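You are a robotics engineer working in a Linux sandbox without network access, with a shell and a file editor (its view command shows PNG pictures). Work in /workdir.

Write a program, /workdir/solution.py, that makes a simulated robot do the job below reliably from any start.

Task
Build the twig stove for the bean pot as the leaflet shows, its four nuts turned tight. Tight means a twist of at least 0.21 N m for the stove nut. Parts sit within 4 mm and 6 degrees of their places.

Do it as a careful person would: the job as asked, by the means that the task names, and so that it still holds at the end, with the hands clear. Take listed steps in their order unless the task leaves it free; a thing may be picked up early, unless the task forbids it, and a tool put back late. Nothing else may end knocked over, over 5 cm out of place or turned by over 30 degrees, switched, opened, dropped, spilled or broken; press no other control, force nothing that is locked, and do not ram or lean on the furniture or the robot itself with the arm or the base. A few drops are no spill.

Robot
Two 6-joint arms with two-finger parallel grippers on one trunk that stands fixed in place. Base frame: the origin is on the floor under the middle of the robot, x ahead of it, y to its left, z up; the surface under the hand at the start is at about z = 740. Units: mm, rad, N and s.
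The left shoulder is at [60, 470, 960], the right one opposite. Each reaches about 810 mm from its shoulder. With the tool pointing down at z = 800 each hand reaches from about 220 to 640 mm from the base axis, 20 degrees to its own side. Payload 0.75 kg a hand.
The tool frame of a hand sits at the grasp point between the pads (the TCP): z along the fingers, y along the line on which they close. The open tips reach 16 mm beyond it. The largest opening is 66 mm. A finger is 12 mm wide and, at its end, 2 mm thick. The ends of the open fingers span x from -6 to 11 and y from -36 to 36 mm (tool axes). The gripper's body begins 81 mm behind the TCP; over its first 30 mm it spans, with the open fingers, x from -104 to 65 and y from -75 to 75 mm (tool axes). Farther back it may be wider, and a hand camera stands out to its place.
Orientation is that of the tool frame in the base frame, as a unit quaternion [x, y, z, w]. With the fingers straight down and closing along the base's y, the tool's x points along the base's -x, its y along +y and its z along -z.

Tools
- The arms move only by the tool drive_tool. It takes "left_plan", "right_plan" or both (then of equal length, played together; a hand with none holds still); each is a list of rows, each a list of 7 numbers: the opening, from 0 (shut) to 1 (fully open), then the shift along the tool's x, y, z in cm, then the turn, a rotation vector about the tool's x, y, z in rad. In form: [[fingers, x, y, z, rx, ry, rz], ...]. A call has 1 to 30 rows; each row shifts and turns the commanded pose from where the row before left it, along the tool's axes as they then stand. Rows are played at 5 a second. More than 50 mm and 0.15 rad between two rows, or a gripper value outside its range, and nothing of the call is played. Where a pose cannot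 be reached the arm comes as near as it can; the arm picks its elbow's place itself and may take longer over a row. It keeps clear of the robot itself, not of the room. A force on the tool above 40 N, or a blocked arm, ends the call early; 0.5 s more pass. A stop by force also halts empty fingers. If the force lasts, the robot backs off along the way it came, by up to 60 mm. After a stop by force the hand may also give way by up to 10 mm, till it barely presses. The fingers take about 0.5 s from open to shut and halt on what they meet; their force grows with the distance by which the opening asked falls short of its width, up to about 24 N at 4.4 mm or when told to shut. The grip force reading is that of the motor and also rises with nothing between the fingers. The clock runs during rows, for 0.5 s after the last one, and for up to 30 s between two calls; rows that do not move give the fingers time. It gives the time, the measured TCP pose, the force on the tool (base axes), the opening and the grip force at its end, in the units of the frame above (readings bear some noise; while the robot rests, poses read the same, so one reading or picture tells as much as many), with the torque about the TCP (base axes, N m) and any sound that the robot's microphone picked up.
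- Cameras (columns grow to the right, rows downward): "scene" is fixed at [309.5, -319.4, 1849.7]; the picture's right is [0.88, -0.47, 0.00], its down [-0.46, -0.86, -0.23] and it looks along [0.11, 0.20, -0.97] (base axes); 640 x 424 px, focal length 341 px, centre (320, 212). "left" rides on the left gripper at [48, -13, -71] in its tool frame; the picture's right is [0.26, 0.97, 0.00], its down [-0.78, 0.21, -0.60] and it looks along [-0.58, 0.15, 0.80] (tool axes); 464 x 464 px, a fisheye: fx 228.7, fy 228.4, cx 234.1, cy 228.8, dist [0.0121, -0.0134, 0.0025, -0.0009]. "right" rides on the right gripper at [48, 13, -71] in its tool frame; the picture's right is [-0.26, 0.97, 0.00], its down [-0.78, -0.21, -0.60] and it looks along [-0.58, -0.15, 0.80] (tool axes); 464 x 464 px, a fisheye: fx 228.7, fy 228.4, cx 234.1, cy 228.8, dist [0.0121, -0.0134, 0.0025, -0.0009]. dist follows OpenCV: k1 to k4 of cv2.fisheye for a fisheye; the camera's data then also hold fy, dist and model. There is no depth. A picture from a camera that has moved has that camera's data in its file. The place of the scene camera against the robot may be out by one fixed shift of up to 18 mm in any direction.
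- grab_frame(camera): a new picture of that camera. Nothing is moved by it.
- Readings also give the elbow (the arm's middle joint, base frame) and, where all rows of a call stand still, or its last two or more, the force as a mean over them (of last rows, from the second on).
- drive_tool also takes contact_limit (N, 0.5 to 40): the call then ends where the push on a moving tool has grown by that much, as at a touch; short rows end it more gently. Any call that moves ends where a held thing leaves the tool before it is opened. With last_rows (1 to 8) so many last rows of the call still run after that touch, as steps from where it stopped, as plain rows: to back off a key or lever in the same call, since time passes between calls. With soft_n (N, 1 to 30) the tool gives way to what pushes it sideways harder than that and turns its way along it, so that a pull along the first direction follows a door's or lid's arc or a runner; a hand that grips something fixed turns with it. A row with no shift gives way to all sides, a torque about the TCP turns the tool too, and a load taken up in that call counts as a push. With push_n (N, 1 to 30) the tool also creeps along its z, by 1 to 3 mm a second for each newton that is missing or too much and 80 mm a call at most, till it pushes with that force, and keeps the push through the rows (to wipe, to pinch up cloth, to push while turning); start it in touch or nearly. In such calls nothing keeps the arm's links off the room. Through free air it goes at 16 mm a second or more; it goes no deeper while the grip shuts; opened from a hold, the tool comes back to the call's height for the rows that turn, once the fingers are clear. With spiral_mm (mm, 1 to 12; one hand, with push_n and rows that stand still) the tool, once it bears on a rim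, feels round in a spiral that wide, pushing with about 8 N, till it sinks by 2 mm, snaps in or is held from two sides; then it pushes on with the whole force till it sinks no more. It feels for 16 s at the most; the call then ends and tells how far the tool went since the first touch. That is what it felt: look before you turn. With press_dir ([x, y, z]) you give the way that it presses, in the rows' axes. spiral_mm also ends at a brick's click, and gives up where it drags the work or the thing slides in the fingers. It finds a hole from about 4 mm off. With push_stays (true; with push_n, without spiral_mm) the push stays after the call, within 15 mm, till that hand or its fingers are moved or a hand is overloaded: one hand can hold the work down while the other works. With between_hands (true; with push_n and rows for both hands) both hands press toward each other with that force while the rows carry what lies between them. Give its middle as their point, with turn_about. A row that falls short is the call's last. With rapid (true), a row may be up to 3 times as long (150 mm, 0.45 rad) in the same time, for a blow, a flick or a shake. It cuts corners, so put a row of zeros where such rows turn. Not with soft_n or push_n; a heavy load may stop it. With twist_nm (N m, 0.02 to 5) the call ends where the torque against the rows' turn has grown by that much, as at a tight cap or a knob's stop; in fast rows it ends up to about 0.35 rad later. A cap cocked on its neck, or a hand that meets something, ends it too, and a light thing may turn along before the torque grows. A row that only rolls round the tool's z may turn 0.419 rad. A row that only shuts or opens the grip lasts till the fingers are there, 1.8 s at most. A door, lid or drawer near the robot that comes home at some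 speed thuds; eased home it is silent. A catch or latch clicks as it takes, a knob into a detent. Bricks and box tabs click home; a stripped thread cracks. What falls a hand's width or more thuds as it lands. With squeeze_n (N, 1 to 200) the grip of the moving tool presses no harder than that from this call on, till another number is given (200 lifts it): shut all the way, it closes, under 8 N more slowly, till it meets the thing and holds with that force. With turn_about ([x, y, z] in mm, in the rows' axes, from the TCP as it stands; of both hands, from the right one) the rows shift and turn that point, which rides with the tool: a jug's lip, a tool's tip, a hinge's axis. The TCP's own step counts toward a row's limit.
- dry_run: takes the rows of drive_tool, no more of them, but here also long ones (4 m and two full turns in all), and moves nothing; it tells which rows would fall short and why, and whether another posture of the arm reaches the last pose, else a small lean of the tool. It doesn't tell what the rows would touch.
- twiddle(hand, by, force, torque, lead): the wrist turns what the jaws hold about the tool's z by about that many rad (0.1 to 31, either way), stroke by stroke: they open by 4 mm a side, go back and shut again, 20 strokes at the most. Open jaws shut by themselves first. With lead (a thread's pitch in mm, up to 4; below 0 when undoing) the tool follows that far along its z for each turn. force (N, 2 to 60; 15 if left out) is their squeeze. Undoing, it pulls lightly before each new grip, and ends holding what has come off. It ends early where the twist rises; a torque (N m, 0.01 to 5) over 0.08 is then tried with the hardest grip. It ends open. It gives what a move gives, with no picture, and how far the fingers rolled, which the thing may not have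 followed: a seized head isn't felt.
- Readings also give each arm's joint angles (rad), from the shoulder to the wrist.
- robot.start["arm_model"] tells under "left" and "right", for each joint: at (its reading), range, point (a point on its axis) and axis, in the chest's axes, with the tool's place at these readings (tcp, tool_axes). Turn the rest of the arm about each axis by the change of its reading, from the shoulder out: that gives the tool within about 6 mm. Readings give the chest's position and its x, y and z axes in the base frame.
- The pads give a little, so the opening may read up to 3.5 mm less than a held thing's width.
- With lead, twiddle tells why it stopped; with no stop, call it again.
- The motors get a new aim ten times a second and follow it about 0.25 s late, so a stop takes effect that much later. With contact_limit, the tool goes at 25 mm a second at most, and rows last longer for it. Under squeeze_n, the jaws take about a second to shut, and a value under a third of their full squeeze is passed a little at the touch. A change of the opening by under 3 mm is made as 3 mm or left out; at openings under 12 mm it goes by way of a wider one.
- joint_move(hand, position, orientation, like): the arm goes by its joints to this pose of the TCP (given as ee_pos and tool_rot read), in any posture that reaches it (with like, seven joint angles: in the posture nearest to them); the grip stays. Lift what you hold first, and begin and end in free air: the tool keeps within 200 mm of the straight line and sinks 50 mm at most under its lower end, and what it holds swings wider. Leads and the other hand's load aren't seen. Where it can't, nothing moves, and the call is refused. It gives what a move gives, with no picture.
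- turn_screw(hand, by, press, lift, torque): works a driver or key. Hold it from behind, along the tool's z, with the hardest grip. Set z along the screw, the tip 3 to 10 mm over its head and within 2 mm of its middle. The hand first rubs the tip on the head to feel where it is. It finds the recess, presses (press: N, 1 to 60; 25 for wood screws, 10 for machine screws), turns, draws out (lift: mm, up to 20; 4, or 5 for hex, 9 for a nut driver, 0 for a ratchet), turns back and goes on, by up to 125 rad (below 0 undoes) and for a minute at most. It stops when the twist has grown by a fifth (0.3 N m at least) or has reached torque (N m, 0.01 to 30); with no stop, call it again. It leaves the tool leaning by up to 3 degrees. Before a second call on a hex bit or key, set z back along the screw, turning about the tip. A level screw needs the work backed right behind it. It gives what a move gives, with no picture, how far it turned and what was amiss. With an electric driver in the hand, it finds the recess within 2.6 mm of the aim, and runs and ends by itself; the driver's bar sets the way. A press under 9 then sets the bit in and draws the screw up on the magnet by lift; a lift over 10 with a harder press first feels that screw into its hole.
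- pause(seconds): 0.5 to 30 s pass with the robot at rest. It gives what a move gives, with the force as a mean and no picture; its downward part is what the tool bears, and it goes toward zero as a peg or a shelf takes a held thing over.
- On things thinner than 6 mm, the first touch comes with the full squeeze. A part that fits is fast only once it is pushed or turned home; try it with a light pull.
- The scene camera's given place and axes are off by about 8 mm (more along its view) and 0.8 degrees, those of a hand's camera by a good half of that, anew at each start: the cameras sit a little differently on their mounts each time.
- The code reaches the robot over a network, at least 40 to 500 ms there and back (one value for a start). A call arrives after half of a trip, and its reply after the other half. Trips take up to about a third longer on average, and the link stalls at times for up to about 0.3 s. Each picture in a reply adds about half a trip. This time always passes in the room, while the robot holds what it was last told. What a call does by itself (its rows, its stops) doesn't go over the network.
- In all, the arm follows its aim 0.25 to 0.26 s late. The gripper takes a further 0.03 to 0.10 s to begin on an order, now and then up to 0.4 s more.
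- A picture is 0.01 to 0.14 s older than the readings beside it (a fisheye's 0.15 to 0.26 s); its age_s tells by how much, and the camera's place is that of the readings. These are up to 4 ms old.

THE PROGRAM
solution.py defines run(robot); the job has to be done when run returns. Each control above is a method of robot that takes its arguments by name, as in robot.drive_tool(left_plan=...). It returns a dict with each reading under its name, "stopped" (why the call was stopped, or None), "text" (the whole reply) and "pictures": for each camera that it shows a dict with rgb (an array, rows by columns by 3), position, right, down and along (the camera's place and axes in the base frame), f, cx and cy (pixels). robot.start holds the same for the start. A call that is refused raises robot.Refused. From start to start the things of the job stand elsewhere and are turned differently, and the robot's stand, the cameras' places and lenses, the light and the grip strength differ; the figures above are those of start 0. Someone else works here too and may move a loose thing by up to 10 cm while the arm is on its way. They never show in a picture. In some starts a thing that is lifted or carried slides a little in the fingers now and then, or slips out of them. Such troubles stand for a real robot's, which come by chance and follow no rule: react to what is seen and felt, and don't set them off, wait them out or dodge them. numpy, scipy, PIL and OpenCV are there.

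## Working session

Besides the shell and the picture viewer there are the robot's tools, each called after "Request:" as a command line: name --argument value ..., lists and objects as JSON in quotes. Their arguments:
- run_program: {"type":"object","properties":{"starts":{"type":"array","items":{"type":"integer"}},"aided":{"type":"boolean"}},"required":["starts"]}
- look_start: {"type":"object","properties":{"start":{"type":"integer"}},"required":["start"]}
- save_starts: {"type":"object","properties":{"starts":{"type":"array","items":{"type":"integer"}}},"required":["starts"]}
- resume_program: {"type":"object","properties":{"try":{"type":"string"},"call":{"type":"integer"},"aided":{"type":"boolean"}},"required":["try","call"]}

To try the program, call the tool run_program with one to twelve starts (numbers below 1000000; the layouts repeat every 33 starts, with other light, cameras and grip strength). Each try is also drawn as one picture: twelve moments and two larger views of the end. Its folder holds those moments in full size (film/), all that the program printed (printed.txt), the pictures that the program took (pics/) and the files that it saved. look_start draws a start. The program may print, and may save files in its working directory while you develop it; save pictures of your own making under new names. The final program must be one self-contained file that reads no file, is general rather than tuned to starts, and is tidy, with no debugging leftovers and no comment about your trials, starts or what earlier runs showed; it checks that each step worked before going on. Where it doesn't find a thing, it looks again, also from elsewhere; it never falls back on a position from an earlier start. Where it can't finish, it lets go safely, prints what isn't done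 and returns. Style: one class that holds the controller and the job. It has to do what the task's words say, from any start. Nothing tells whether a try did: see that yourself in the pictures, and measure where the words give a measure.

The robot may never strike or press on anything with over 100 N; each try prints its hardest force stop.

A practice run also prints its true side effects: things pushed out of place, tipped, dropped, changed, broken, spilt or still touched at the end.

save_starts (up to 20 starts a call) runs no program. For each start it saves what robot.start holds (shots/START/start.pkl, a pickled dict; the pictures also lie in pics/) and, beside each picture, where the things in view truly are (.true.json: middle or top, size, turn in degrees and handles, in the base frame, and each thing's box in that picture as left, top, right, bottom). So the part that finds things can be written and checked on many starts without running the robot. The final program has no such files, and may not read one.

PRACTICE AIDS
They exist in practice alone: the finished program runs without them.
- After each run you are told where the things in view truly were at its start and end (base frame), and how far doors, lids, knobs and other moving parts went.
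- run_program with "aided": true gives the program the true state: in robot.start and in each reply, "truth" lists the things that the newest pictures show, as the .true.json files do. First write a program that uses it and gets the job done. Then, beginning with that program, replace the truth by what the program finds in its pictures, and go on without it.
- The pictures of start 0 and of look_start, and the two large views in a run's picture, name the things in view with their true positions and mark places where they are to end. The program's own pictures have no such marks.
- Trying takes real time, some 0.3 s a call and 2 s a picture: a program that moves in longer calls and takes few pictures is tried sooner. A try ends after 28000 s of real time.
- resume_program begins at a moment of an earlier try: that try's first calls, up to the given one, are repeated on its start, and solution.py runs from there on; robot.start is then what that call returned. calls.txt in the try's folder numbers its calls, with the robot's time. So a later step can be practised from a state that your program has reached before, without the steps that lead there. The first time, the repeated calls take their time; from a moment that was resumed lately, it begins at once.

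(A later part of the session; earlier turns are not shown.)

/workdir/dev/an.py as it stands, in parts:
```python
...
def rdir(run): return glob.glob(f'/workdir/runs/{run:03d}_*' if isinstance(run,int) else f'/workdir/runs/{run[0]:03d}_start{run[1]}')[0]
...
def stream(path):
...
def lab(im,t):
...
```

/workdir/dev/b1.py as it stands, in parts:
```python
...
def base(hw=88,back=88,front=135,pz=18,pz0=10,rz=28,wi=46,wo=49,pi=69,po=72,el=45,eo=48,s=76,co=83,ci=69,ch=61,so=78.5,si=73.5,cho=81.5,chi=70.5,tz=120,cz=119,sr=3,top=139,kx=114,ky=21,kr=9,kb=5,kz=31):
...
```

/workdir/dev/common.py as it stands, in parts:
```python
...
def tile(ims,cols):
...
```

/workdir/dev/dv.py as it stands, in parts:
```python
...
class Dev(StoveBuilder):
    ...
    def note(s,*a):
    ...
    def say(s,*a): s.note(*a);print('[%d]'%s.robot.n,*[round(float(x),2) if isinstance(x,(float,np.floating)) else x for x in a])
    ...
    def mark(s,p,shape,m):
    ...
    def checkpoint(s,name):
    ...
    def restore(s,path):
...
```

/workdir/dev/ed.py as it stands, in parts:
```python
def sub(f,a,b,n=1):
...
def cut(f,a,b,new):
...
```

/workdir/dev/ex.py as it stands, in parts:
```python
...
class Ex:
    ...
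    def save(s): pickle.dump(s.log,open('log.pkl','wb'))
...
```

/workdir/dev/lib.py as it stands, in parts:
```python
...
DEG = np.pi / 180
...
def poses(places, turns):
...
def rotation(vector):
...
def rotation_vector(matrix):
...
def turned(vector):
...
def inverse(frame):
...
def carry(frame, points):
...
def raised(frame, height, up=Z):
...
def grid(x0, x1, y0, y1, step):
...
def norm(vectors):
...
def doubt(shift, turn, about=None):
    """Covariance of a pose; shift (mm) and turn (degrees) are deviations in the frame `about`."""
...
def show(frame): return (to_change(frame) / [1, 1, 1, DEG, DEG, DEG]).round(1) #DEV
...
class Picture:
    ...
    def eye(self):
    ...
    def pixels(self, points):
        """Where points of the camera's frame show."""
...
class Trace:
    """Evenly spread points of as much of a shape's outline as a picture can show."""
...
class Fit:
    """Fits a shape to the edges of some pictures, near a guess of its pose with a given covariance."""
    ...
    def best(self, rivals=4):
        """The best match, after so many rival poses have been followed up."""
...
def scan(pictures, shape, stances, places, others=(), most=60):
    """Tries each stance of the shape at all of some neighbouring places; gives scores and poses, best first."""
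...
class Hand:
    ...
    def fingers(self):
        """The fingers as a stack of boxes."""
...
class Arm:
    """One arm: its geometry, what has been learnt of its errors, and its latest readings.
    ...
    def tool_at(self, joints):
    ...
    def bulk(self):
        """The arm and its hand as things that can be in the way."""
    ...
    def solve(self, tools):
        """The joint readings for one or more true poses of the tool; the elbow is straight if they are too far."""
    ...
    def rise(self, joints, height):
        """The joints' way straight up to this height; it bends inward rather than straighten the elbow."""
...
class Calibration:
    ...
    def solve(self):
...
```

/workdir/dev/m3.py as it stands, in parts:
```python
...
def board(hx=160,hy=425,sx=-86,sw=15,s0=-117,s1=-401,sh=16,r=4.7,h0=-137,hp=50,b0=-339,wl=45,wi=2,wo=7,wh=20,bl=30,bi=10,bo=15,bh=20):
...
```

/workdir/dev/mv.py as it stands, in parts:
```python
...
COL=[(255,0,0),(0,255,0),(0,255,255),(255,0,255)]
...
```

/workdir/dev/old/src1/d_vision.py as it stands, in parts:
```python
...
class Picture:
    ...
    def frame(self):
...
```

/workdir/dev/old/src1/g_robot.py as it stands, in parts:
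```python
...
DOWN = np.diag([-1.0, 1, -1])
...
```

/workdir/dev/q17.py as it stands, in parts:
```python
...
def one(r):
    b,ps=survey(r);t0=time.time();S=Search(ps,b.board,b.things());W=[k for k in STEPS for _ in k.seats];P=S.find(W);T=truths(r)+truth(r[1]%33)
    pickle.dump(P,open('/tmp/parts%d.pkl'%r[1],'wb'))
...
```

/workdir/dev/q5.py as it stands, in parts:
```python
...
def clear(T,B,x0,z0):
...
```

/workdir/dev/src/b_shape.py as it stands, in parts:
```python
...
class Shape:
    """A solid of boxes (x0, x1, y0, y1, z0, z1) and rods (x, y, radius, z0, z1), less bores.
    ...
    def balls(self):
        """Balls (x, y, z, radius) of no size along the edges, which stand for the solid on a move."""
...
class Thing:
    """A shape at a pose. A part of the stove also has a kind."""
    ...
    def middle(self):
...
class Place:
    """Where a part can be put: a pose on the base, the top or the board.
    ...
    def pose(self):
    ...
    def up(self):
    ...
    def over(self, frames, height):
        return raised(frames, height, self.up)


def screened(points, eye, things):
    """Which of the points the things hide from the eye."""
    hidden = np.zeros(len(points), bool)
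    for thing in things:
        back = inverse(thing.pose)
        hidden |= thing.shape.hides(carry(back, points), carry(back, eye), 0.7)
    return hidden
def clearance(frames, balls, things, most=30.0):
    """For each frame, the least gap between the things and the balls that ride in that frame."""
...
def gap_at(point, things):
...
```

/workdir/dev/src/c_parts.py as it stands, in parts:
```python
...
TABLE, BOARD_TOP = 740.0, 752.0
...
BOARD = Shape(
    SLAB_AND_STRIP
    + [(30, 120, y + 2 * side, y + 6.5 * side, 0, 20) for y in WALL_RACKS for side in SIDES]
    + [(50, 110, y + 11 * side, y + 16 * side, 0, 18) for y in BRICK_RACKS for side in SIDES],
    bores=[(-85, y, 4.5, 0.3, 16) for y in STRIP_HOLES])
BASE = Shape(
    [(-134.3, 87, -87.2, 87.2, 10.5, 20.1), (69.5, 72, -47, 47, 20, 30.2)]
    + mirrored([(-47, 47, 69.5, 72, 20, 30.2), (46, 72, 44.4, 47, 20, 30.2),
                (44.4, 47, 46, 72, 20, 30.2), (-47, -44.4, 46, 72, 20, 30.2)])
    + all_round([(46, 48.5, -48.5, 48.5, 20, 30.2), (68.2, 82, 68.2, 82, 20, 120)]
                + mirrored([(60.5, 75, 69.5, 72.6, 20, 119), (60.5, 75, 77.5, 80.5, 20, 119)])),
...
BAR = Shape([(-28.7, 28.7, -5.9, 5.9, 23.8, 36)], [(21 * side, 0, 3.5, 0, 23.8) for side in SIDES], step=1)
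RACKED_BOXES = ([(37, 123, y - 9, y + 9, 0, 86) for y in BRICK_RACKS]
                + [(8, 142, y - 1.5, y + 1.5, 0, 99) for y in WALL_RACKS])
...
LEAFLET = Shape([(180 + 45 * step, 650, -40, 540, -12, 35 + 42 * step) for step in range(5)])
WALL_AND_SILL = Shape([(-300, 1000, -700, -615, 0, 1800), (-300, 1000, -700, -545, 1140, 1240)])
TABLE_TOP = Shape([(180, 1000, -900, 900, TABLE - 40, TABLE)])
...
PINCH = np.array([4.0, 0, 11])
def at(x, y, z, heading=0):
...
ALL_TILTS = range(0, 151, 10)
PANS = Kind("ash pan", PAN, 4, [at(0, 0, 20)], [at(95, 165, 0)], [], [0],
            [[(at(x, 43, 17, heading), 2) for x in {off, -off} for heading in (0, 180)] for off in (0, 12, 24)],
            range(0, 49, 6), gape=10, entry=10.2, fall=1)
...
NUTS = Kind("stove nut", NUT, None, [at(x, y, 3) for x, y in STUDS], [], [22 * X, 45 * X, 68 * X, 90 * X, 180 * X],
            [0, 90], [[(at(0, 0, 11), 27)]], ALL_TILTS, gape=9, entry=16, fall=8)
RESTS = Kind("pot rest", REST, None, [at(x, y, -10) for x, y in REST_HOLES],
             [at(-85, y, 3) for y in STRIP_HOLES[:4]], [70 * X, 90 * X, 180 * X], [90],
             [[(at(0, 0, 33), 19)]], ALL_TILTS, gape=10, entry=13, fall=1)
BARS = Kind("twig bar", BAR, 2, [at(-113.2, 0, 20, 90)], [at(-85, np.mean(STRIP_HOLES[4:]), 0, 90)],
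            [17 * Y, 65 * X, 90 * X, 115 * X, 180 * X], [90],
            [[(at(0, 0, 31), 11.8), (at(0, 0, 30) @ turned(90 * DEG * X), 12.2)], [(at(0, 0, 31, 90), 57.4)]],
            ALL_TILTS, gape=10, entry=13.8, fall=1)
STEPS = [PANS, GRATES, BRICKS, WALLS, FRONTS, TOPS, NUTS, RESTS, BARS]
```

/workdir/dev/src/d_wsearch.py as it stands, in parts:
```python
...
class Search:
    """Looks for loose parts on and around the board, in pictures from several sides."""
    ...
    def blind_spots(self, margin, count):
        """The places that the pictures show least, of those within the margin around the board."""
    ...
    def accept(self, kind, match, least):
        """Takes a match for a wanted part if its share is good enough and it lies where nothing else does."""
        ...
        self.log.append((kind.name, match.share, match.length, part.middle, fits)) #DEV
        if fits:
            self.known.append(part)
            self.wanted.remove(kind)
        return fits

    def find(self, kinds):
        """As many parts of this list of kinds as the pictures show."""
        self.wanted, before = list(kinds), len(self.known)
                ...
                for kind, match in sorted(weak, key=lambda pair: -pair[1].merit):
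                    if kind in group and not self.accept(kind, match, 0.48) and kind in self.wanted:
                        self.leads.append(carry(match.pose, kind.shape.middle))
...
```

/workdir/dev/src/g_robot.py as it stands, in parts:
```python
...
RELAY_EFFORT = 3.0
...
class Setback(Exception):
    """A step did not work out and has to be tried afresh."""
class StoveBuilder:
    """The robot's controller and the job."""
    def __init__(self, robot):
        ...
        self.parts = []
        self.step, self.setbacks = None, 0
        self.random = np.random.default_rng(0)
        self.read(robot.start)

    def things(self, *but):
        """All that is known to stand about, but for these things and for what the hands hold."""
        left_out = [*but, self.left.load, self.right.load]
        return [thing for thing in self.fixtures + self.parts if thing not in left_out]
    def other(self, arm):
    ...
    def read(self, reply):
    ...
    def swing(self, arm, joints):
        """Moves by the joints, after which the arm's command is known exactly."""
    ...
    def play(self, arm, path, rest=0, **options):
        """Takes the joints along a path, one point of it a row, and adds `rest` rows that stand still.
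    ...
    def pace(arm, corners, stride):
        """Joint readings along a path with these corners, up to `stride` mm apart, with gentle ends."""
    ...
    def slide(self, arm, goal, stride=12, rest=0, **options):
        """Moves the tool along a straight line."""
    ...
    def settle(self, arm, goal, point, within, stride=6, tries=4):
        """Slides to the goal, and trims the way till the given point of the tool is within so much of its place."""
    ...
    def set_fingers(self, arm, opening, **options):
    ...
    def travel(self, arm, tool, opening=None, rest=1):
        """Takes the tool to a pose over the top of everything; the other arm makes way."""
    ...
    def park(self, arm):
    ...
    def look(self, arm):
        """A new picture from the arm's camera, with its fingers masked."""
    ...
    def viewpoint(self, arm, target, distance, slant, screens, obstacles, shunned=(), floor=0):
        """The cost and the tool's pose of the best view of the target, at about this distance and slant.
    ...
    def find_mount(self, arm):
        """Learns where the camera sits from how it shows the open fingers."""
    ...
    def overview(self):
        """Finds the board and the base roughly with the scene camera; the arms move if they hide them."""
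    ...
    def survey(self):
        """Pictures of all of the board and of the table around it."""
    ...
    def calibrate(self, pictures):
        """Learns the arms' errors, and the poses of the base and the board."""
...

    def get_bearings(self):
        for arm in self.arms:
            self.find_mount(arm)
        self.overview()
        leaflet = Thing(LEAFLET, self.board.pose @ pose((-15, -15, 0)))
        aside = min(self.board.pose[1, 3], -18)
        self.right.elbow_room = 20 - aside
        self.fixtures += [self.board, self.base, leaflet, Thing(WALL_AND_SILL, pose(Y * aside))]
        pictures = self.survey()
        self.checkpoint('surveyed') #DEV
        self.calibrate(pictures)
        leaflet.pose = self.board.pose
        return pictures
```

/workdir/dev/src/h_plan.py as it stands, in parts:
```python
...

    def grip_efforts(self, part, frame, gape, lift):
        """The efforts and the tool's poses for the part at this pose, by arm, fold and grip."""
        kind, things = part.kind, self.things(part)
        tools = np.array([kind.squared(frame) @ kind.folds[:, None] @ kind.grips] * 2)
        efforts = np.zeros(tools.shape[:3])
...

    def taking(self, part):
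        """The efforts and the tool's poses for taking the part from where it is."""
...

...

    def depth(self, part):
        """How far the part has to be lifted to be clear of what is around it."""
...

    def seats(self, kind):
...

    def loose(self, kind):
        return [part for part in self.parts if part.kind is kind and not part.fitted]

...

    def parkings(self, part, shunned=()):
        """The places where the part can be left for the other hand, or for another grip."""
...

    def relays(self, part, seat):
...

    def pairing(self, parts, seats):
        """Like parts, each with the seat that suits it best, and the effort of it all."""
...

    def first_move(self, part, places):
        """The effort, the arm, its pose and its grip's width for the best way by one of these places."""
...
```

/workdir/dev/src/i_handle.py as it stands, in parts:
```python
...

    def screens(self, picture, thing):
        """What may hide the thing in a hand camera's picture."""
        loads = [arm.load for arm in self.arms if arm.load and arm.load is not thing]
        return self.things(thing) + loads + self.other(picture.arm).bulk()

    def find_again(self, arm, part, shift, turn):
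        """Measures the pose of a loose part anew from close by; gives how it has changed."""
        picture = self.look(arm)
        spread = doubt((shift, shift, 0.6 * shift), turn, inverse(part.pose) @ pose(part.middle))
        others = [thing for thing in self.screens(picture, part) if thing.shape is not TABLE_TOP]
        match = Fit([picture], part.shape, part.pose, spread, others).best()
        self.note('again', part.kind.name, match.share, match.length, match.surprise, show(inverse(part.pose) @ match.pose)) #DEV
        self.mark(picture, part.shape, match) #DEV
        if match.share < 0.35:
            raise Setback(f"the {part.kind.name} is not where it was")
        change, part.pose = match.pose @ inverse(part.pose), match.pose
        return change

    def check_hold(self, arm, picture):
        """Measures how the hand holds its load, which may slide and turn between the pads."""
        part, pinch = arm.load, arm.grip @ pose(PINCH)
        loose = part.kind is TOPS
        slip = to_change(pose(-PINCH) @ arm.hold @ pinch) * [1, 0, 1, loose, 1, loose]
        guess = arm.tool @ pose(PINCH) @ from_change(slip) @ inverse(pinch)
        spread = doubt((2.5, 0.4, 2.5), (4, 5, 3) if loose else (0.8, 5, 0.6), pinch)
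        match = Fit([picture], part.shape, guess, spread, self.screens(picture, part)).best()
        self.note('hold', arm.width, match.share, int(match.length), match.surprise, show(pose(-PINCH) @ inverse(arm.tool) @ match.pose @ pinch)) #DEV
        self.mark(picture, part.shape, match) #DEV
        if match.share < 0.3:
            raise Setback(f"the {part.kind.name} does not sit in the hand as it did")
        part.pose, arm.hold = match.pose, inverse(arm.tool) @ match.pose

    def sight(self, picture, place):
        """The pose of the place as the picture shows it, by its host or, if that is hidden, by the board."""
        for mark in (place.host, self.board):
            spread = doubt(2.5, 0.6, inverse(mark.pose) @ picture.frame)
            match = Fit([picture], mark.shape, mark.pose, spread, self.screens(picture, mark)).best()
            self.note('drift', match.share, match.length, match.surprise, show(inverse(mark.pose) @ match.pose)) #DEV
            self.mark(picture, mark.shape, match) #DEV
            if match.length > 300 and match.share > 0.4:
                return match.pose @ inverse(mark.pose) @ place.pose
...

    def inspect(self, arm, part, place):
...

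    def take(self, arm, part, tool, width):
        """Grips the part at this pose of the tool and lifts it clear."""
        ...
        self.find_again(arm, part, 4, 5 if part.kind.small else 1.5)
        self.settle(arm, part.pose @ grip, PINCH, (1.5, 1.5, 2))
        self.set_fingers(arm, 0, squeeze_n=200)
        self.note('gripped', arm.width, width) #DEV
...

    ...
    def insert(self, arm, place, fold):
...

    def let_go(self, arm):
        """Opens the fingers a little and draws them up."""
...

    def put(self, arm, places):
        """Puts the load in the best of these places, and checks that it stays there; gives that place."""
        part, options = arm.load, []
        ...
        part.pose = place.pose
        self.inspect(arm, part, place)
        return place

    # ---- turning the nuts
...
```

```bash
cd /workdir/dev; cat > /tmp/e.py <<'E'
from ed import *
sub('c_parts.py','''[[(at(0, 0, 31), 11.8), (at(0, 0, 30) @ turned(90 * DEG * X), 12.2)], [(at(0, 0, 31, 90), 57.4)]],
            ALL_TILTS,''','''[[(at(0, 0, 31), 11.8)] + [(at(0, 0, 30) @ turned(90 * side * DEG * X), 12.2) for side in SIDES],
             [(at(0, 0, 31, 90), 57.4)]], ALL_TILTS,''')
sub('c_parts.py','''RACKED_BOXES = (''','''STOVE = Shape([(-135, 87, -87, 87, 0, 20), (-122, -104, -30, 30, 0, 34), (-89, 89, -89, 89, 0, 155)])
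RACKED_BOXES = (''')
sub('b_shape.py','''        return raised(frames, height, self.up)
''','''        return raised(frames, height, self.up)

    def has(self, part):
        """Whether the part sits here; a nut may still be up on its stud."""
        seen = inverse(self.pose) @ part.pose
        askew = min(norm(rotation_vector(seen @ fold)) for fold in part.kind.folds)
        return (norm(seen[:2, 3]) < 3.5 and -3.5 < seen[2, 3] < max(3.5, 1.2 * self.fall)
                and askew < (12 if part.kind.round else 4) * DEG)
''')
# search
sub('d_wsearch.py','''        if fits:
            self.known.append(part)''','''        if fits:
            part.pose = raised(part.pose, max(0, TABLE - carry(part.pose, kind.shape.balls[:, :3])[:, 2].min()))
            self.known.append(part)''')
sub('d_wsearch.py','''    def find(self, kinds):
        """As many parts of this list of kinds as the pictures show."""''','''    def find(self, kinds, least):
        """As many parts of this list of kinds as the pictures show; `least` is the share that will do at a pinch."""''')
sub('d_wsearch.py','self.accept(kind, match, 0.48)','self.accept(kind, match, least if kind.small else min(least, 0.48))')
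open('src/h_find.py','w').write('''
    def screens(self, picture, thing):
        """What may hide the thing in a hand camera's picture."""
        loads = [arm.load for arm in self.arms if arm.load and arm.load is not thing]
        things = [other for other in self.things(thing) if other.shape is not TABLE_TOP]
        return things + loads + self.other(picture.arm).bulk()

    def locate(self, picture, thing, guess, spread):
        """Matches a thing near a guess of its pose, or farther off if it fits clearly better there."""
        screens = self.screens(picture, thing)
        match = Fit([picture], thing.shape, guess, spread, screens).best()
        if match.share < 0.6 and match.length:
            wide = Fit([picture], thing.shape, guess, 8 * spread, screens).best(8)
            self.note('    wide', match.share, wide.share, show(inverse(guess) @ wide.pose)) #DEV
            if wide.share > match.share + 0.12 and wide.length > 0.6 * match.length:
                match = wide
        self.mark(picture, thing.shape, match) #DEV
        return match

    def drift(self, picture, mark):
        """The match of a large thing, which shows how far the camera is from where the arm has it."""
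        match = self.locate(picture, mark, mark.pose, doubt(2.5, 0.6, inverse(mark.pose) @ picture.frame))
        self.note('drift', match.share, match.length, match.surprise, show(inverse(mark.pose) @ match.pose)) #DEV
        return match

    def view(self, target, distance, shunned=()):
        """A list with one picture of the target, by the free hand that sees it best; empty if neither does."""
        views = [(*self.viewpoint(arm, target, distance, 20 * DEG, self.things(), self.things(), shunned, 830), arm)
                 for arm in self.arms if not arm.load]
        _, tool, arm = min(views, key=lambda each: each[0])
        if tool is None:
            return []
        self.park(self.other(arm))
        self.travel(arm, tool, 66)
        picture = self.look(arm)
        match = self.drift(picture, self.board)
        if match.length > 500 and match.share > 0.45:
            picture.frame = self.board.pose @ inverse(match.pose) @ picture.frame
        return [picture]

    def two_views(self, target, distance):
        pictures = self.view(target, distance)
        return pictures + self.view(target, distance, [picture.eye for picture in pictures])

    def search(self, kinds, pictures, rounds):
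        """Finds such parts in the pictures, and goes on looking where they may be till none is lacking."""
        for count in range(rounds + 1):
            search = Search(pictures, self.board, self.things())
            self.parts += search.find(kinds, max(0.54 - 0.03 * count, 0.45))
            kinds = search.wanted
            self.say('search', count, [kind.name for kind in kinds], np.round(search.leads[:2]).tolist()) #DEV
            if not kinds or count == rounds:
                break
            for target in search.leads[:2] + search.blind_spots(50 + 25 * count, 2 + count):
                near = [picture.eye for picture in pictures if norm(picture.eye - target) < 280]
                pictures = pictures + self.view(target, 200, near)

    def find_base(self):
        """Measures the base's pose anew; what is fitted to it has moved with it."""
        pictures, before = self.two_views(self.base.middle, 260), self.base.pose
        fitted = [part for part in self.parts if part.fitted]

        def fit(guess):
            screens = [Thing(part.shape, guess @ inverse(before) @ part.pose) for part in fitted]
            return Fit(pictures, BASE, guess, doubt((4, 4, 2), (1, 1, 2.5)), screens).best()

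        stances = [turned(Z * angle * DEG) @ pose(turn=before[:3, :3]) for angle in range(-44, 45, 2)]
        guesses = scan(pictures, BASE, stances, before[:3, 3] + grid(-110, 110, -110, 110, 4), most=150) if pictures else []
        match = max(map(fit, [before] + [guess for _, guess in guesses[:3]]), key=merit)
        self.say('base', match.share, match.length, show(inverse(before) @ match.pose)) #DEV
        if match.share < 0.35:
            raise Setback("the base was not found again")
        for thing in fitted + [self.base]:
            thing.pose = match.pose @ inverse(before) @ thing.pose

    def find_part(self, part):
        """Finds a part that may have slipped or been moved: where it was, else near there, else anywhere."""
        self.parts.remove(part)
        ground = Search([], self.board, self.things()).ground(part.middle[None])[0]
        self.parts.append(part)
        pictures = self.two_views(np.r_[part.middle[:2], ground + part.shape.middle[2]], 130 + 1.5 * part.shape.radius)
        spread = doubt(5, 10 if part.kind.small else 4, pose(part.shape.middle))
        match = Fit(pictures, part.shape, part.pose, spread, self.things(part)).best(8)
        self.say('found', part.kind.name, match.share, match.length, show(inverse(part.pose) @ match.pose)) #DEV
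        if match.share > 0.48 and match.length > 150:
            part.pose = match.pose
        else:
            self.parts.remove(part)
            self.search([part.kind], pictures, 5)

''')
# plan
cut('h_plan.py','    def grip_efforts(','        tools = np.array([kind.squared','''    def grip_efforts(self, part, frame, gape, lift, shunned):
        """The efforts and the tool's poses for the part at this pose, by arm, fold and grip."""
        kind, things = part.kind, self.things(part) + list(shunned)
''')
cut('h_plan.py','    def taking(','    def depth(','''    def taking(self, part, *shunned):
        """The efforts and the tool's poses for taking the part from where it is."""
        return self.grip_efforts(part, part.pose, part.kind.gape, self.depth(part) + 15, shunned)

    def putting(self, part, place, *shunned):
        """The efforts of putting the part there, by arm and grip."""
        return self.grip_efforts(part, raised(place.pose, place.fall), 5, place.entry + 10 - place.fall, shunned)[0].min(1)

''')
cut('h_plan.py','    def loose(','    def parkings(','''    def vacant(self, kind):
        fitted = [part for part in self.parts if part.kind is kind and part.fitted]
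        return [seat for seat in self.seats(kind) if not any(map(seat.has, fitted))]

    def loose(self, *kinds):
        return [part for part in self.parts if part.kind in kinds and not part.fitted]

    def holder(self, part):
        return next((arm for arm in self.arms if arm.load is part), None)

    def free_spots(self, part, things):
        """A few places on the board or the table, in the board's frame, with room for the part and the fingers."""
        reach = part.shape.radius + 18 if part.kind.small else part.shape.bounds[1, 0] + 8
        spots = grid(-260, 140, -420, 420, 8)
        spots[(np.abs(spots[:, :2]) + 26 > BOARD.bounds[1, :2]).any(1), 2] = TABLE - BOARD_TOP
        places, span = carry(self.board.pose, spots), np.linspace(-reach, reach, 9)
        room = np.array(list(itertools.product(span, span, (6, 15), [0])))
        free = (clearance(poses(places, np.eye(3)), room, things, 5.0) > 3) & (places[:, 0] > 195 + reach)
        handy = [(300, 0, TABLE), (360, -170, TABLE), (360, 170, TABLE), part.middle] if free.any() else []
        return [spots[free][index] for index in {norm(places[free] - point).argmin() for point in handy}]

''')
sub('h_plan.py','def parkings(self, part, shunned=()):','def parkings(self, part, *shunned):')
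cut('h_plan.py','    def pairing(','    def first_move(','''    def next_pair(self, parts, seats):
        """The part to fit next and its seat, of like parts that are shared out among the seats at the least effort."""
        for part, seat in itertools.product(parts, seats):
            if seat.has(part):
                return part, seat
        takes = [self.taking(part)[0].min(1) for part in parts]
        puts = [self.putting(parts[0], seat) for seat in seats]
        efforts = np.array([[min((take + put).min(), min(take.min(), 15) + min(put.min(), 15) + RELAY_EFFORT)
                             - 100 * (part is self.in_work) for take in takes] for put in puts])
        row, column = min(zip(*linear_sum_assignment(efforts)), key=lambda pair: efforts[pair])
        return parts[column], seats[row]

''')
# handle
cut('i_handle.py','    def screens(','    def check_hold(','''    def find_again(self, arm, part, shift, turn):
        """Measures the pose of a loose part anew from close by."""
        spread = doubt((shift, shift, 0.6 * shift), turn, inverse(part.pose) @ pose(part.middle))
        match = self.locate(self.look(arm), part, part.pose, spread)
        self.note('again', part.kind.name, match.share, match.length, match.surprise, show(inverse(part.pose) @ match.pose)) #DEV
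        if match.share < 0.35:
            raise Setback(f"the {part.kind.name} is not where it was")
        part.pose = match.pose

''')
sub('i_handle.py','''        match = Fit([picture], part.shape, guess, spread, self.screens(picture, part)).best()
''','''        match = self.locate(picture, part, guess, spread * (1 + self.setbacks))
''')
sub('i_handle.py','''@ pinch)) #DEV
        self.mark(picture, part.shape, match) #DEV
''','''@ pinch)) #DEV
''')
cut('i_handle.py','''            spread = doubt(2.5, 0.6, inverse(mark.pose)''','''            if match.length > 300 and match.share''','''            match = self.drift(picture, mark)
''')
sub('i_handle.py','''        self.settle(arm, part.pose @ grip, PINCH, (1.5, 1.5, 2))
''','''        if norm((part.pose @ grip - tool)[:3, 3]) > 12:
            raise Setback(f"the {part.kind.name} has moved")
        self.settle(arm, raised(part.pose @ grip, 20), PINCH, (2.5, 2.5, 5))
        self.settle(arm, part.pose @ grip, PINCH, (1.5, 1.5, 2))
''')
sub('i_handle.py','''        """Puts the load in the best of these places, and checks that it stays there; gives that place."""''','''        """Puts the load in the best of these places, and checks that it stays there."""''')
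sub('i_handle.py','''        self.inspect(arm, part, place)
        return place
''','''        if place.host is self.board:
            self.find_again(arm, part, 4, 5)
        else:
            self.inspect(arm, part, place)

    def move(self, part, places):
        """Takes the part, unless a hand has it already, and puts it in the best of these places."""
        self.in_work, arm = part, self.holder(part)
        if arm is None:
            effort, arm, tool, width = self.first_move(part, places)
            self.say('move', part.kind.name, effort, arm.side, len(places)) #DEV
            if np.isinf(effort):
                raise Setback(f"no hand can take the {part.kind.name} to its place")
            self.take(arm, part, tool, width)
        self.put(arm, places)
''')
sub('g_robot.py','''        self.step, self.setbacks = None, 0
''','''        self.step = self.in_work = None
        self.setbacks = 0
''')
open('src/j_job.py','w').write('''
    # ---- getting the base within reach

    def haul(self):
        """The shift that brings the base within easy reach, as far as the board allows; none if it would be slight."""
        rim = carry(inverse(self.board.pose) @ self.base.pose, BASE.balls[:, :3])
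        excess = max(self.base.pose[0, 3] - 445, self.seats(BARS)[0].pose[0, 3] - 430)
        length = min(excess, rim[:, 0].min() - BOARD.bounds[0, 0])
        return -X * length * (length > 20)

    def make_room(self):
        """Sets aside the small parts that the base would run into, or that the stove would hem in."""
        way = self.haul()
        stove = Thing(STOVE, pose(way) @ self.base.pose)
        sweep = [Thing(STOVE, stove.pose @ turned(Z * side * norm(way) / 600)) for side in SIDES]
        for part in self.loose(NUTS, RESTS, BARS):
            gap = clearance(part.pose[None], part.shape.balls, sweep, 100.0)[0]
            if (self.holder(part) or gap < 10 * way.any()
                    or gap < 100 and self.taking(part, *sweep)[0].min() > self.taking(part)[0].min() + 3):
                places = self.parkings(part, *sweep)
                for place in places:
                    place.onward = self.putting(part, place, *sweep).min() + 3 * (1 - place.pose[2, 2])
                self.move(part, places)

    def draw_base(self):
        """Drags the base toward the robot by one of its sockets, if it stands too far off."""
        way, options = self.haul(), []
        if not way.any():
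            return
        self.in_work = self.base
        for arm in self.arms:
            tools = self.base.pose @ SOCKET_GRIPS
            efforts = (self.effort(arm, pose(way) @ tools, 38, 28, self.things(self.base))
                       + self.effort(arm, tools, 38, 28, self.things()))
            options.append((efforts.min(), arm, tools[efforts.argmin()]))
        effort, arm, tool = min(options, key=lambda option: option[0])
        self.say('draw', way, effort, arm.side) #DEV
        if np.isinf(effort):
            raise Setback("no hand can take hold of the base")
        self.travel(arm, raised(tool, 28), 38)
        tool = self.sight(self.look(arm), Place(self.base, inverse(self.base.pose) @ tool))
        self.grasp(arm, tool, 18, "base")
        start, before = arm.tool, self.base.pose
        for share in (0.3, 0.5, 0.75, 1, 1):
            goal = arm.solve(pose(share * way) @ start) + arm.target - arm.joints
            self.play(arm, self.pace(arm, [arm.target, goal], 8))
            self.base.pose = pose((arm.tool - start)[:3, 3] * [1, 1, 0]) @ before
            self.note('drawn', (arm.tool - start)[:3, 3], arm.width, arm.force) #DEV
        self.play(arm, self.pace(arm, [arm.target, arm.joints], 12))
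        self.let_go(arm)
        self.find_base()

    # ---- the job

    def fit_next(self):
        """Fits one more part of the present step."""
        kind = self.step
        if not self.loose(kind):
            self.search([kind] * len(self.vacant(kind)), [], 6)
        if not self.loose(kind):
            raise Setback(f"no {kind.name} was found")
        part, seat = self.next_pair(self.loose(kind), self.vacant(kind))
        self.in_work = part
        for _ in range(4):
            if not seat.has(part):
                direct = not self.holder(part) and self.first_move(part, [seat])[0] < 1.5 * RELAY_EFFORT
                self.move(part, [seat] if direct else self.relays(part, seat))
        if not seat.has(part):
            raise Setback(f"the {kind.name} gets no nearer to its place")
        if kind is NUTS:
            self.checkpoint('nut on') #DEV
            self.tighten(part, seat)
        part.pose, part.fitted, self.in_work = seat.pose, True, None
        self.checkpoint('fitted ' + kind.name) #DEV

    def recover(self):
        """Gets the hands free after a setback, and looks where the work is now."""
        for arm in self.arms:
            if not arm.parked:
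                self.play(arm, self.pace(arm, [arm.target, arm.joints], 12), rest=2)
                if arm.load and arm.width > 0.6:
                    self.withdraw(arm)
                else:
                    self.let_go(arm)
                self.swing(arm, arm.target)
        work = self.in_work
        if work and gap_at(work.middle, [Thing(STOVE, self.base.pose)]) < 60:
            self.find_base()
        if work in self.parts and not self.holder(work):
            self.find_part(work)

    def persist(self, action, tries):
        """Does a piece of the job, afresh after each setback; tells whether it came off."""
        for self.setbacks in range(tries):
            try:
                if self.setbacks:
                    self.recover()
                action()
                return True
            except (Setback, self.robot.Refused) as setback:
                self.note('SETBACK', setback) #DEV
                print(f"Setback: {setback}")
        return False

    def finish(self):
        """Puts down what a hand may still hold, and takes both hands clear."""
        self.in_work = None
        for arm in self.arms:
            if arm.load and not self.setbacks:
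                self.put(arm, [Place(place.host, place.frame, place.entry, place.fall, 0.0)
                               for place in self.parkings(arm.load)])
            elif arm.load:
                tools = np.array([raised(arm.tool, -drop) for drop in range(0, 400, 2)])
                self.slide(arm, tools[np.argmax(clearance(tools, arm.balls(), self.things()) < 2)], 6)
                self.let_go(arm)
            self.park(arm)

    def build(self):
        """Does the whole job, and prints how it ended."""
        undone = [kind for kind in STEPS for _ in kind.seats]
        if self.persist(self.get_bearings, 3):
            self.checkpoint('searched') #DEV
            if not (self.persist(self.make_room, 4) and self.persist(self.draw_base, 3)):
                self.persist(self.recover, 2)
                self.persist(self.finish, 3)
            self.checkpoint('drawn') #DEV
            undone = self.assemble(undone)
        self.persist(self.finish, 4)
        print(f"Not fitted: {', '.join(kind.name for kind in undone)}." if undone else "The stove is built.")

    def assemble(self, kinds):
        """Fits such parts in turn, till one fails; gives the kinds of those that are left."""
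        for index, self.step in enumerate(kinds):
            if not self.persist(self.fit_next, 8):
                return kinds[index:]
        return []


def run(robot):
    StoveBuilder(robot).build()
''')
cut('i_handle.py','''        self.settle(arm, raised(part.pose @ grip, 20)''','''        arm.load, arm.grip''','''        self.grasp(arm, part.pose @ grip, width, part.kind.name)
''')
sub('i_handle.py','''    def take(self''','''    def grasp(self, arm, tool, width, name):
        """Comes down to this pose of the tool, and shuts the fingers on a thing of this width."""
        self.settle(arm, raised(tool, 20), PINCH, (2.5, 2.5, 5))
        self.settle(arm, tool, PINCH, (1.5, 1.5, 2))
        self.set_fingers(arm, 0, squeeze_n=200)
        self.note('gripped', arm.width, width) #DEV
        if not -3.5 < arm.width - width < 2.5 or arm.width < 0.6:
            raise Setback(f"the fingers did not get the {name}")

    def take(self''')
cut('i_handle.py','''    def let_go(''','''    def put(''','''    def withdraw(self, arm):
        self.play(arm, self.pace(arm, arm.rise(arm.target, arm.tool_at(arm.target)[2, 3] + 38), 8), rest=1)

    def let_go(self, arm):
        """Opens the fingers a little, if they are shut, and draws them up."""
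        arm.load = None
        if not arm.opening:
            self.set_fingers(arm, min(max(arm.width + 11, 14), 66))
        self.withdraw(arm)

''')
sub('c_parts.py','''STEPS = [PANS''','''SOCKET_GRIPS = np.array([at(-113.2, 21 * side, 28, heading) @ pose(turn=rotation(Y * tilt * DEG) @ DOWN) @ pose(-PINCH)
                         for side in SIDES for heading in (90, -90) for tilt in range(-30, 31, 10)])
STEPS = [PANS''')
cut('g_robot.py','    def get_bearings(',None,'''    def get_bearings(self):
        """Learns where the cameras, the arms and all things of the job are."""
        self.right.mount, self.left.mount = Arm("right").mount, Arm("left").mount
        self.fixtures, self.parts = self.fixtures[:2], []
        for arm in self.arms:
            self.find_mount(arm)
        self.overview()
        leaflet = Thing(LEAFLET, self.board.pose @ pose((-15, -15, 0)))
        aside = min(self.board.pose[1, 3], -18)
        self.right.elbow_room = 20 - aside
        self.fixtures += [self.board, self.base, leaflet, Thing(WALL_AND_SILL, pose(Y * aside))]
        pictures = self.survey()
        self.checkpoint('surveyed') #DEV
        self.calibrate(pictures)
        leaflet.pose = self.board.pose
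        self.search([kind for kind in STEPS for _ in kind.seats], pictures, 2)
''')
sub('g_robot.py','''        self.right.mount, self.left.mount = Arm("right").mount, Arm("left").mount
        self.fixtures, self.parts = self.fixtures[:2], []
        for arm in self.arms:
            self.find_mount(arm)
''','''        self.fixtures, self.parts = self.fixtures[:2], []
''')
sub('g_robot.py','''        self.read(robot.start)
''','''        self.read(robot.start)
        for arm in self.arms:
            if "pictures" not in robot.start or arm.side not in robot.start["pictures"]: break #DEV
            self.find_mount(arm)
''')
E
python - < /tmp/e.py; sh build.sh; python -c "import lib"
sed -i 's/S.find(W)/S.find(W,.48)/' q17.py
cd /workdir; cat > solution.py <<'E'
import sys,time
sys.path.insert(0,'/workdir/dev')
from dv import *
def run(robot):
    b=Dev(robot);b.restore('043_start36/ck_526.pkl');b.in_work=None
    b.swing(b.left,b.left.target)
    b.go_on()
E
cat >> dev/dv.py <<'E'

    def go_on(s,upto=None):
        todo=[k for k in STEPS[:upto] for _ in range(len(k.seats)-sum(p.fitted for p in s.parts if p.kind is k))]
        print([k.name for k in s.assemble(todo)]);s.persist(s.finish,4)
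E
tail -8 dev/dv.py
```

```text
    def restore(s,path):
        s.__dict__.update(pickle.load(open('/workdir/runs/'+path,'rb')));s.robot.n=int(path.split('_')[-1][:-4]);s.read(s.robot.start)
        for a in s.arms:
            if not hasattr(a,'target'): a.target=a.joints;a.trim=np.zeros(3);a.lead=np.zeros(6)

    def go_on(s,upto=None):
        todo=[k for k in STEPS[:upto] for _ in range(len(k.seats)-sum(p.fitted for p in s.parts if p.kind is k))]
        print([k.name for k in s.assemble(todo)]);s.persist(s.finish,4)
```

Request:
resume_program --try "043_start36" --call 526 --aided true

```text
start 36: the program ran to its end; ended at 1820 s after 426 calls; force stops 0; side effects: none; picture: runs/044_start36/film.png
truly, at the start (base frame, mm): stove base middle [419.0, -58.0, 821.0], turned -90.0 degrees; ash pan middle [477.0, 107.0, 763.0], turned -90.0 degrees; fire grate middle [352.0, 107.0, 766.0], turned -90.0 degrees; fire brick middle [462.0, -188.0, 795.0], turned 0.0 degrees; fire brick middle [462.0, -236.0, 795.0], turned 0.0 degrees; fire brick middle [462.0, -284.0, 795.0], turned 0.0 degrees; stove wall middle [457.0, -451.0, 801.0], turned 0.0 degrees; stove wall middle [457.0, -411.0, 801.0], turned 0.0 degrees; stove wall middle [457.0, -371.0, 801.0], turned 0.0 degrees; stove front middle [457.0, -331.0, 801.0], turned 0.0 degrees; stove top middle [442.0, 270.0, 771.0], turned -90.0 degrees; pot rest middle [355.0, -171.0, 774.0], turned 176.0 degrees; pot rest middle [338.0, -506.0, 749.0], turned -170.0 degrees; pot rest middle [215.0, -172.0, 762.0], turned 117.0 degrees; pot rest middle [215.0, -409.0, 762.0], turned 107.0 degrees; twig bar middle [360.0, -240.0, 770.0], turned -109.0 degrees
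truly, at the end (base frame, mm): stove base middle [419.0, -58.0, 821.0], turned -90.0 degrees; ash pan middle [443.0, -59.0, 783.0], turned -90.0 degrees; fire grate middle [442.0, -58.0, 801.0], turned -90.0 degrees; fire brick middle [502.0, -58.0, 815.0], turned 90.0 degrees; fire brick middle [443.0, -116.0, 815.0], turned 0.0 degrees; stove wall middle [442.0, -133.0, 821.0], turned 180.0 degrees; stove front middle [367.0, -58.0, 821.0], turned -90.0 degrees; stove top middle [443.0, -57.0, 881.0], turned -180.0 degrees; pot rest middle [442.0, 3.0, 884.0], turned 168.0 degrees; pot rest middle [382.0, -57.0, 884.0], turned -13.0 degrees; pot rest middle [442.0, -119.0, 884.0], turned 29.0 degrees; pot rest middle [503.0, -57.0, 884.0], turned -56.0 degrees; twig bar middle [370.0, -262.0, 758.0], turned 90.0 degrees; stove nut middle [368.0, 17.0, 882.0], turned -180.0 degrees; stove nut middle [518.0, -133.0, 882.0], turned 55.0 degrees; stove nut middle [518.0, 17.0, 882.0], turned -46.0 degrees
[527] move stove nut 0.64 left 1
[550] inserted stove nut 0 6.35 0.13
[553] seated stove nut 0.78 1.43 [-0.3  0.2  6.3  1.2  2.   0.7]
[553] stroke 0.63 left 29 0.08
[556] seated stove nut 0.73 0.75 [-0.2  0.1  6.   0.2  1.  -0.3]
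[579] seated stove nut 0.79 2.13 [-0.1  0.6 -0.7  1.4  1.1 -0.1]
[579] move pot rest 0.06 right 1
[602] inserted pot rest 0 3.03 0.87
[605] seated pot rest 0.76 0.24 [ 0.2 -0.4  0.5  0.2 -0.2  0.1]
[605] move pot rest 0.23 right 1
[629] inserted pot rest 0 -0.57 0.46
[632] seated pot rest 0.79 0.13 [ 0.2  0.3  0.   0.3 -0.9 -0.1]
[632] move pot rest 0.25 right 1
[653] inserted pot rest 0 -0.07 0.66
[656] seated pot rest 0.81 0.88 [-0.2 -1.7 -0.4 -2.1 -0.1  0.1]
[656] move pot rest 6.15 right 38
[677] inserted pot rest 0 3.13 1.7
[680] move pot rest 1.79 right 1
[705] inserted pot rest 0 0.33 1.83
[708] seated pot rest 0.8 0.08 [ 0.2  0.1  0.3 -0.  -0.7 -0. ]
[708] move twig bar 0.65 right 1
Setback: the twig bar does not go into its place
[789] base 0.24 645.79 [ -43.2 -110.7    0.8    0.8   -0.4  -10.7]
Setback: the base was not found again
Setback: the twig bar does not go into its place
[859] base 0.24 1326.48 [ -21.2 -110.    -3.2    3.4   -1.9  -14. ]
Setback: the base was not found again
Setback: a pose was out of reach
[884] base 0.3 776.9 [  -0.3 -116.3   -4.7    0.8   -0.2   17.9]
Setback: the base was not found again
[896] inserted twig bar 0 -6.83 2.47
[899] move twig bar 10.6 right 35
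Setback: the fingers did not get the twig bar
[919] found twig bar 0.64 664.0 [-14.3   0.6  -9.9   6.   -6.4  15.8]
[919] move twig bar 7.03 right 1
Setback: the twig bar can't be put down as it is held
['twig bar']
[948] inserted twig bar 1 3.56 2.94
```

```bash
cd /workdir/dev; sed -n '/move twig bar 0.65/,/\[791 /p' ../runs/044_start36/log.txt | cut -c1-150 | head -60;  grep -E "^\[78[0-9] " ../runs/044_start36/log.txt; ls ../runs/044_start36/looks | sed -n '/07[123]/p' | tr '\n' ' '
```

```text
[708 1389] move twig bar 0.65 right 1
[711 1400] again twig bar 0.8 472.66 0.53 [ 2.9 -0.4  0.4  0.3 -2.2  0.2]
[712 1402] settle [-1.22  0.93  1.24]
[713 1404] settle [-2.19  0.87  1.29]
[714 1405] settle [0.74 0.78 2.51]
[715 1406] settle [ 0.6  -0.03  0.61]
[716 1408] gripped 57.3 57.4
[718 1410] hold 57.3 0.77 540 2.09 [ 1.4 -0.2 -2.6 -0.4 -1.6  0. ]
[718 1410] put 0.1
[720 1421] CHECKPOINT hover
[720 1421] joints [ 1.1   0.54  1.59 -0.37  0.91  1.33]
[721 1421] hold 57.3 0.7 545 0.95 [ 2.  -0.3 -3.6 -0.3 -1.6  0.2]
[721 1421] drift 0.8 1170.97 0.79 [ 1.   0.   0.6  0.2 -0.5 -0.1]
[722 1423] settle [0.31 1.09 0.66]
[723 1423] hold 57.3 0.71 551 2.59 [ 2.  -0.5 -3.5 -0.9 -2.  -0.1]
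[723 1423] drift 0.74 1193.15 1.21 [ 1.5  0.   1.   0.2 -0.6 -0.2]
[724 1424] lower 18.8 [ -0.38   1.69 -18.37] [-3.2 -7.   0.3]
[725 1425] lower 15.8 [ -0.24  -0.04 -15.87] [-3.6 -6.7  0.9]
[726 1426] lower 12.8 [ -0.99  -1.41 -14.27] [-1.2  0.9  6.6]
[727 1427] lower 9.8 [ 0.72  0.9  -7.64] [1.  2.4 1.5]
[728 1428] lower 6.8 [ 1.08  0.92 -5.64] [-1.4 -4.2  2.5]
[729 1428] hold 57.3 0.8 484 7.28 [ 2.4 -0.5 -4.8 -0.6  8.6 -0.1]
[729 1428] drift 0.65 1045.1 4.53 [ 1.7 -0.3  2.   0.2 -1.2 -0.2]
[729 1428] in 0 8.59 7.83 [  0.29 -11.03  -0.2 ]
[731 1433] lower 1 [ 4.67 -0.24 -1.75] [-3.4  0.6 10.7]
[732 1433] hold 57.3 0.82 459 3.86 [ 2.5 -0.6 -5.2 -0.9 10.1 -0.3]
[732 1433] drift 0.62 1087.93 9.66 [ 3.3 -0.1  3.1  0.2 -1.7 -0.1]
[732 1433] down 0 2.36 7.55 [-0.09 -1.9  -0.75]
[733 1436] settle [2.44 0.8  1.25]
[734 1436] settle [0.24 1.52 0.55]
[735 1437] settle [-0.47 -0.23 -1.17]
[736 1437] hold 57.1 0.61 554 4.77 [ 1.8 -0.1 -3.3 -0.8  1.4 -0.2]
[736 1437] drift 0.69 1459.75 3.33 [ 1.9 -0.4  1.5  0.1 -1.  -0.2]
[737 1440] lower 18.8 [ -0.52  -0.13 -18.68] [-3.9 -8.1 -0.1]
[738 1441] lower 15.8 [ -2.01  -0.73 -16.98] [-0.9 -0.1  1.9]
[739 1442] lower 12.8 [  0.45   0.25 -12.85] [0.6 1.7 2.2]
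[740 1442] lower 9.8 [  0.45   0.21 -10.55] [0.8 2.2 3.6]
[741 1443] lower 6.8 [ 0.59  0.17 -6.64] [-0.4 -0.1  2.3]
[742 1444] lower 3.8 [ 0.6  -0.1  -2.54] [-0.8 -1.9  1.2]
[743 1444] hold 57.1 0.82 457 16.62 [ 2.4  1.2 -5.2 -1.4 10.1 -0.6]
[743 1444]     wide 0.58 0.59 [ 2.2 -0.   2.8  0.3 -1.6 -0.1]
[743 1444] drift 0.58 1093.34 2.76 [ 1.7 -0.   1.5  0.2 -0.9 -0.2]
[743 1444] in 1 5.02 7.34 [ 0.1  -8.63 -1.22]
[745 1449] lower 1 [ 5.65 -1.8  -2.2 ] [-3.8  0.2  8.7]
[746 1449] hold 57.3 0.79 459 11.2 [ 2.3  1.  -5.  -1.5 10.2 -0.7]
[746 1449] drift 0.63 1082.56 9.2 [ 2.9 -0.8  3.   0.2 -1.6 -0.5]
[746 1449] down 1 2.27 7.43 [ 0.32 -0.72 -1.58]
[747 1451] settle [2.12 0.06 0.55]
[748 1452] settle [-0.73  1.03 -0.05]
[749 1453] settle [-1.    0.61 -0.46]
[750 1453] hold 57.1 0.62 586 1.71 [ 2.6 -0.5 -5.3  0.  11.9  0.2]
[750 1453] drift 0.64 1476.53 2.91 [ 1.9 -0.3  1.3  0.2 -0.9 -0.2]
[751 1455] lower 18.8 [ -0.88  -0.87 -20.98] [ 4.5  9.3 -5.4]
[752 1456] lower 15.8 [ -0.79  -0.65 -18.36] [1.3 2.8 0.8]
[753 1457] lower 12.8 [ -1.06  -1.11 -16.05] [-0.6 -2.2  5.9]
[754 1458] lower 9.8 [ -0.99  -0.97 -15.94] [ 0.  -0.7  7.7]
[755 1464] rubbed [ -0.72  -2.66 -16.14] [1.8 8.  4.1]
[756 1464] hold 57.3 0.64 587 6.54 [ 2.4 -0.6 -5.3 -1.5  9.9 -0.6]
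[756 1464] drift 0.69 1367.89 5.04 [ 2.7 -0.2  2.2  0.2 -1.2 -0.3]
[756 1464] in 2 16.79 4.24 [-1.    2.37 -2.85]
[780 1499] hold 57.1 0.72 502 5.87 [ 2.4  0.4 -5.3 -1.3 10.5 -0.5]
[780 1499] drift 0.64 1159.43 4.88 [ 2.2 -0.4  2.1  0.1 -1.2 -0.4]
[780 1499] in 4 10.98 7.69 [-0.81 -3.76 -1.52]
[780 1499] SETBACK the twig bar does not go into its place
[787 1517] drift 0.75 2045.34 0.49 [ 1.7 -0.3 -0.6 -0.1 -0.   0.1]
[789 1520] drift 0.73 1519.58 0.31 [ 2.1  0.  -0.9 -0.  -0.2  0. ]
[789 1520] base 0.24 645.79 [ -43.2 -110.7    0.8    0.8   -0.4  -10.7]
[789 1520] SETBACK the base was not found again
0711.pkl 0718.pkl 0721.pkl 0723.pkl 0729.pkl 0732.pkl 0736.pkl 
```

```bash
cd /workdir/dev; python v.py 44 723 729 732 736 787 789; cat > /tmp/e.py <<'E'
from an import *
for n in (718,723,729,732,736,743,750):
    print(n,[(t['centre'],t.get('yaw'),t.get('tilt')) for t in look(44,n).truth if t['name']=='twig bar'])
E
python - < /tmp/e.py
```

```text
718 [([362.0, -240.0, 790.0], -109.0, 0)]
723 [([330.0, -59.0, 810.0], 91.0, 2)]
729 [([329.0, -58.0, 794.0], 90.0, 2)]
732 [([328.0, -58.0, 790.0], 90.0, 7)]
736 [([336.0, -57.0, 811.0], 90.0, 8)]
743 [([330.0, -58.0, 791.0], 90.0, 1)]
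750 [([335.0, -60.0, 811.0], 88.0, 8)]
```

View /workdir/view/a.png

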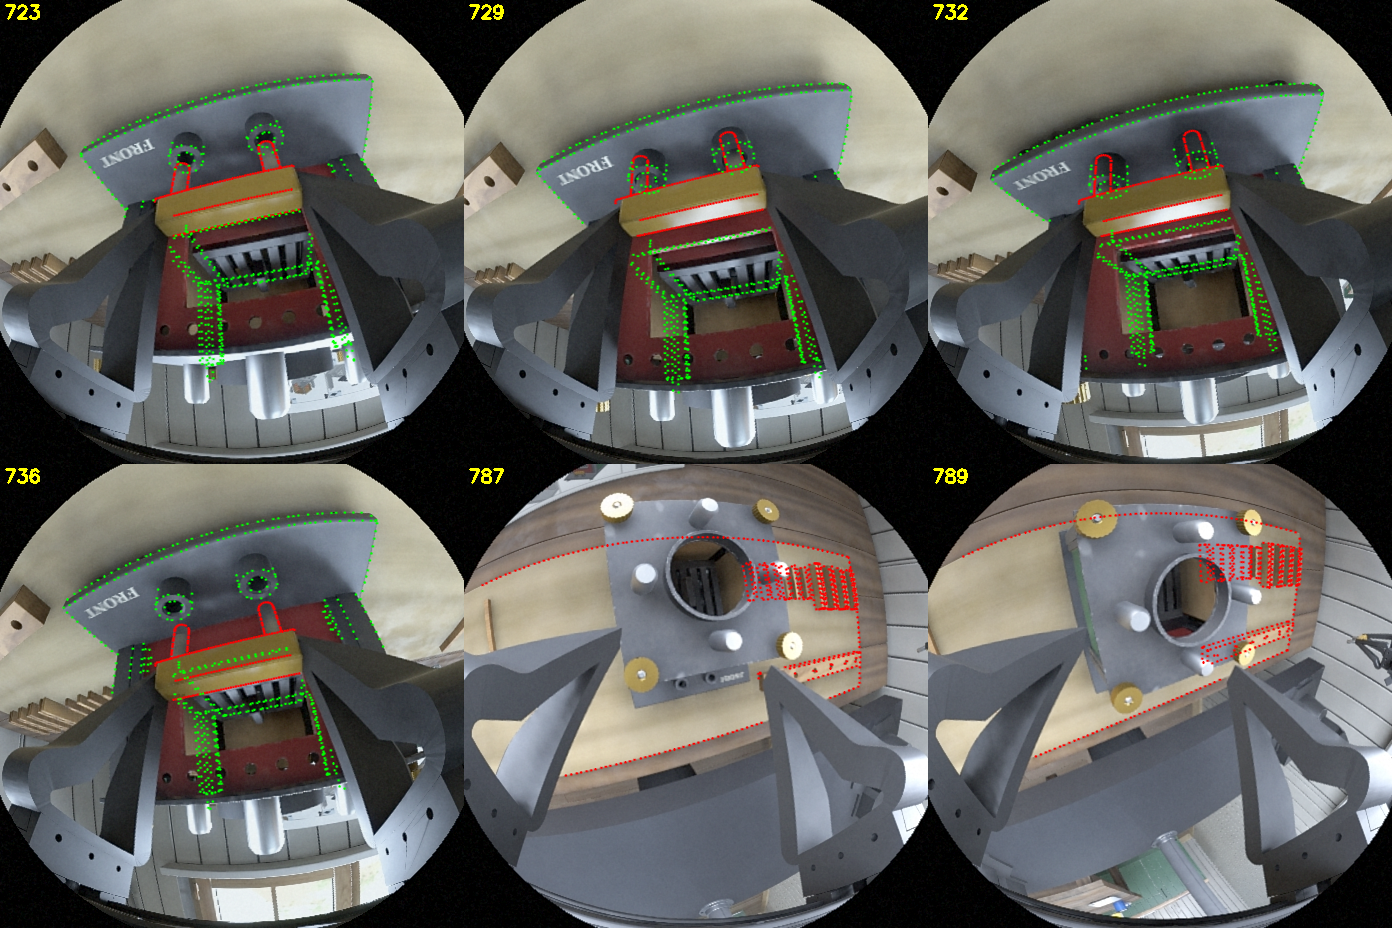

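```bash
cd /workdir/dev; cat > z.py <<'E'
"""z.py RUN[:START] K n n ... : crops round the K-th fit of each look, plain and drawn"""
from an import *
a=sys.argv[1].split(':');r=int(a[0]) if len(a)==1 else tuple(map(int,a));K=int(sys.argv[2])
ms=stream(rdir(r)+'/marks.pkl');A=[];B=[]
for n in map(int,sys.argv[3:]):
    p=look(r,n);m,sh,T,share=[x for x in ms if x[0]==n][K]
    u=p.pixels(carry(T,Trace(p,sh,p.frame@T,[],900).points));c=(u.min(0)+u.max(0))/2;h=(u.max(0)-u.min(0)).max()/2+14;S=380;f=S/2/h
    M=np.array([[f,0,S/2-f*c[0]],[0,f,S/2-f*c[1]]]);im=cv2.warpAffine(np.uint8(255*(p.rgb/255.)**.75),M,(S,S),flags=cv2.INTER_CUBIC);A.append(lab(im,n))
    for v in (u-c)*f+S/2: cv2.circle(im,tuple(np.round(v*8).astype(int)),6,COL[0],-1,cv2.LINE_AA,3)
    B.append(lab(im,round(share,2)))
save('a.png',tile(A+B,len(A)))
E
python z.py 44 0 711 723 729 750
```

```text
(no output)
```

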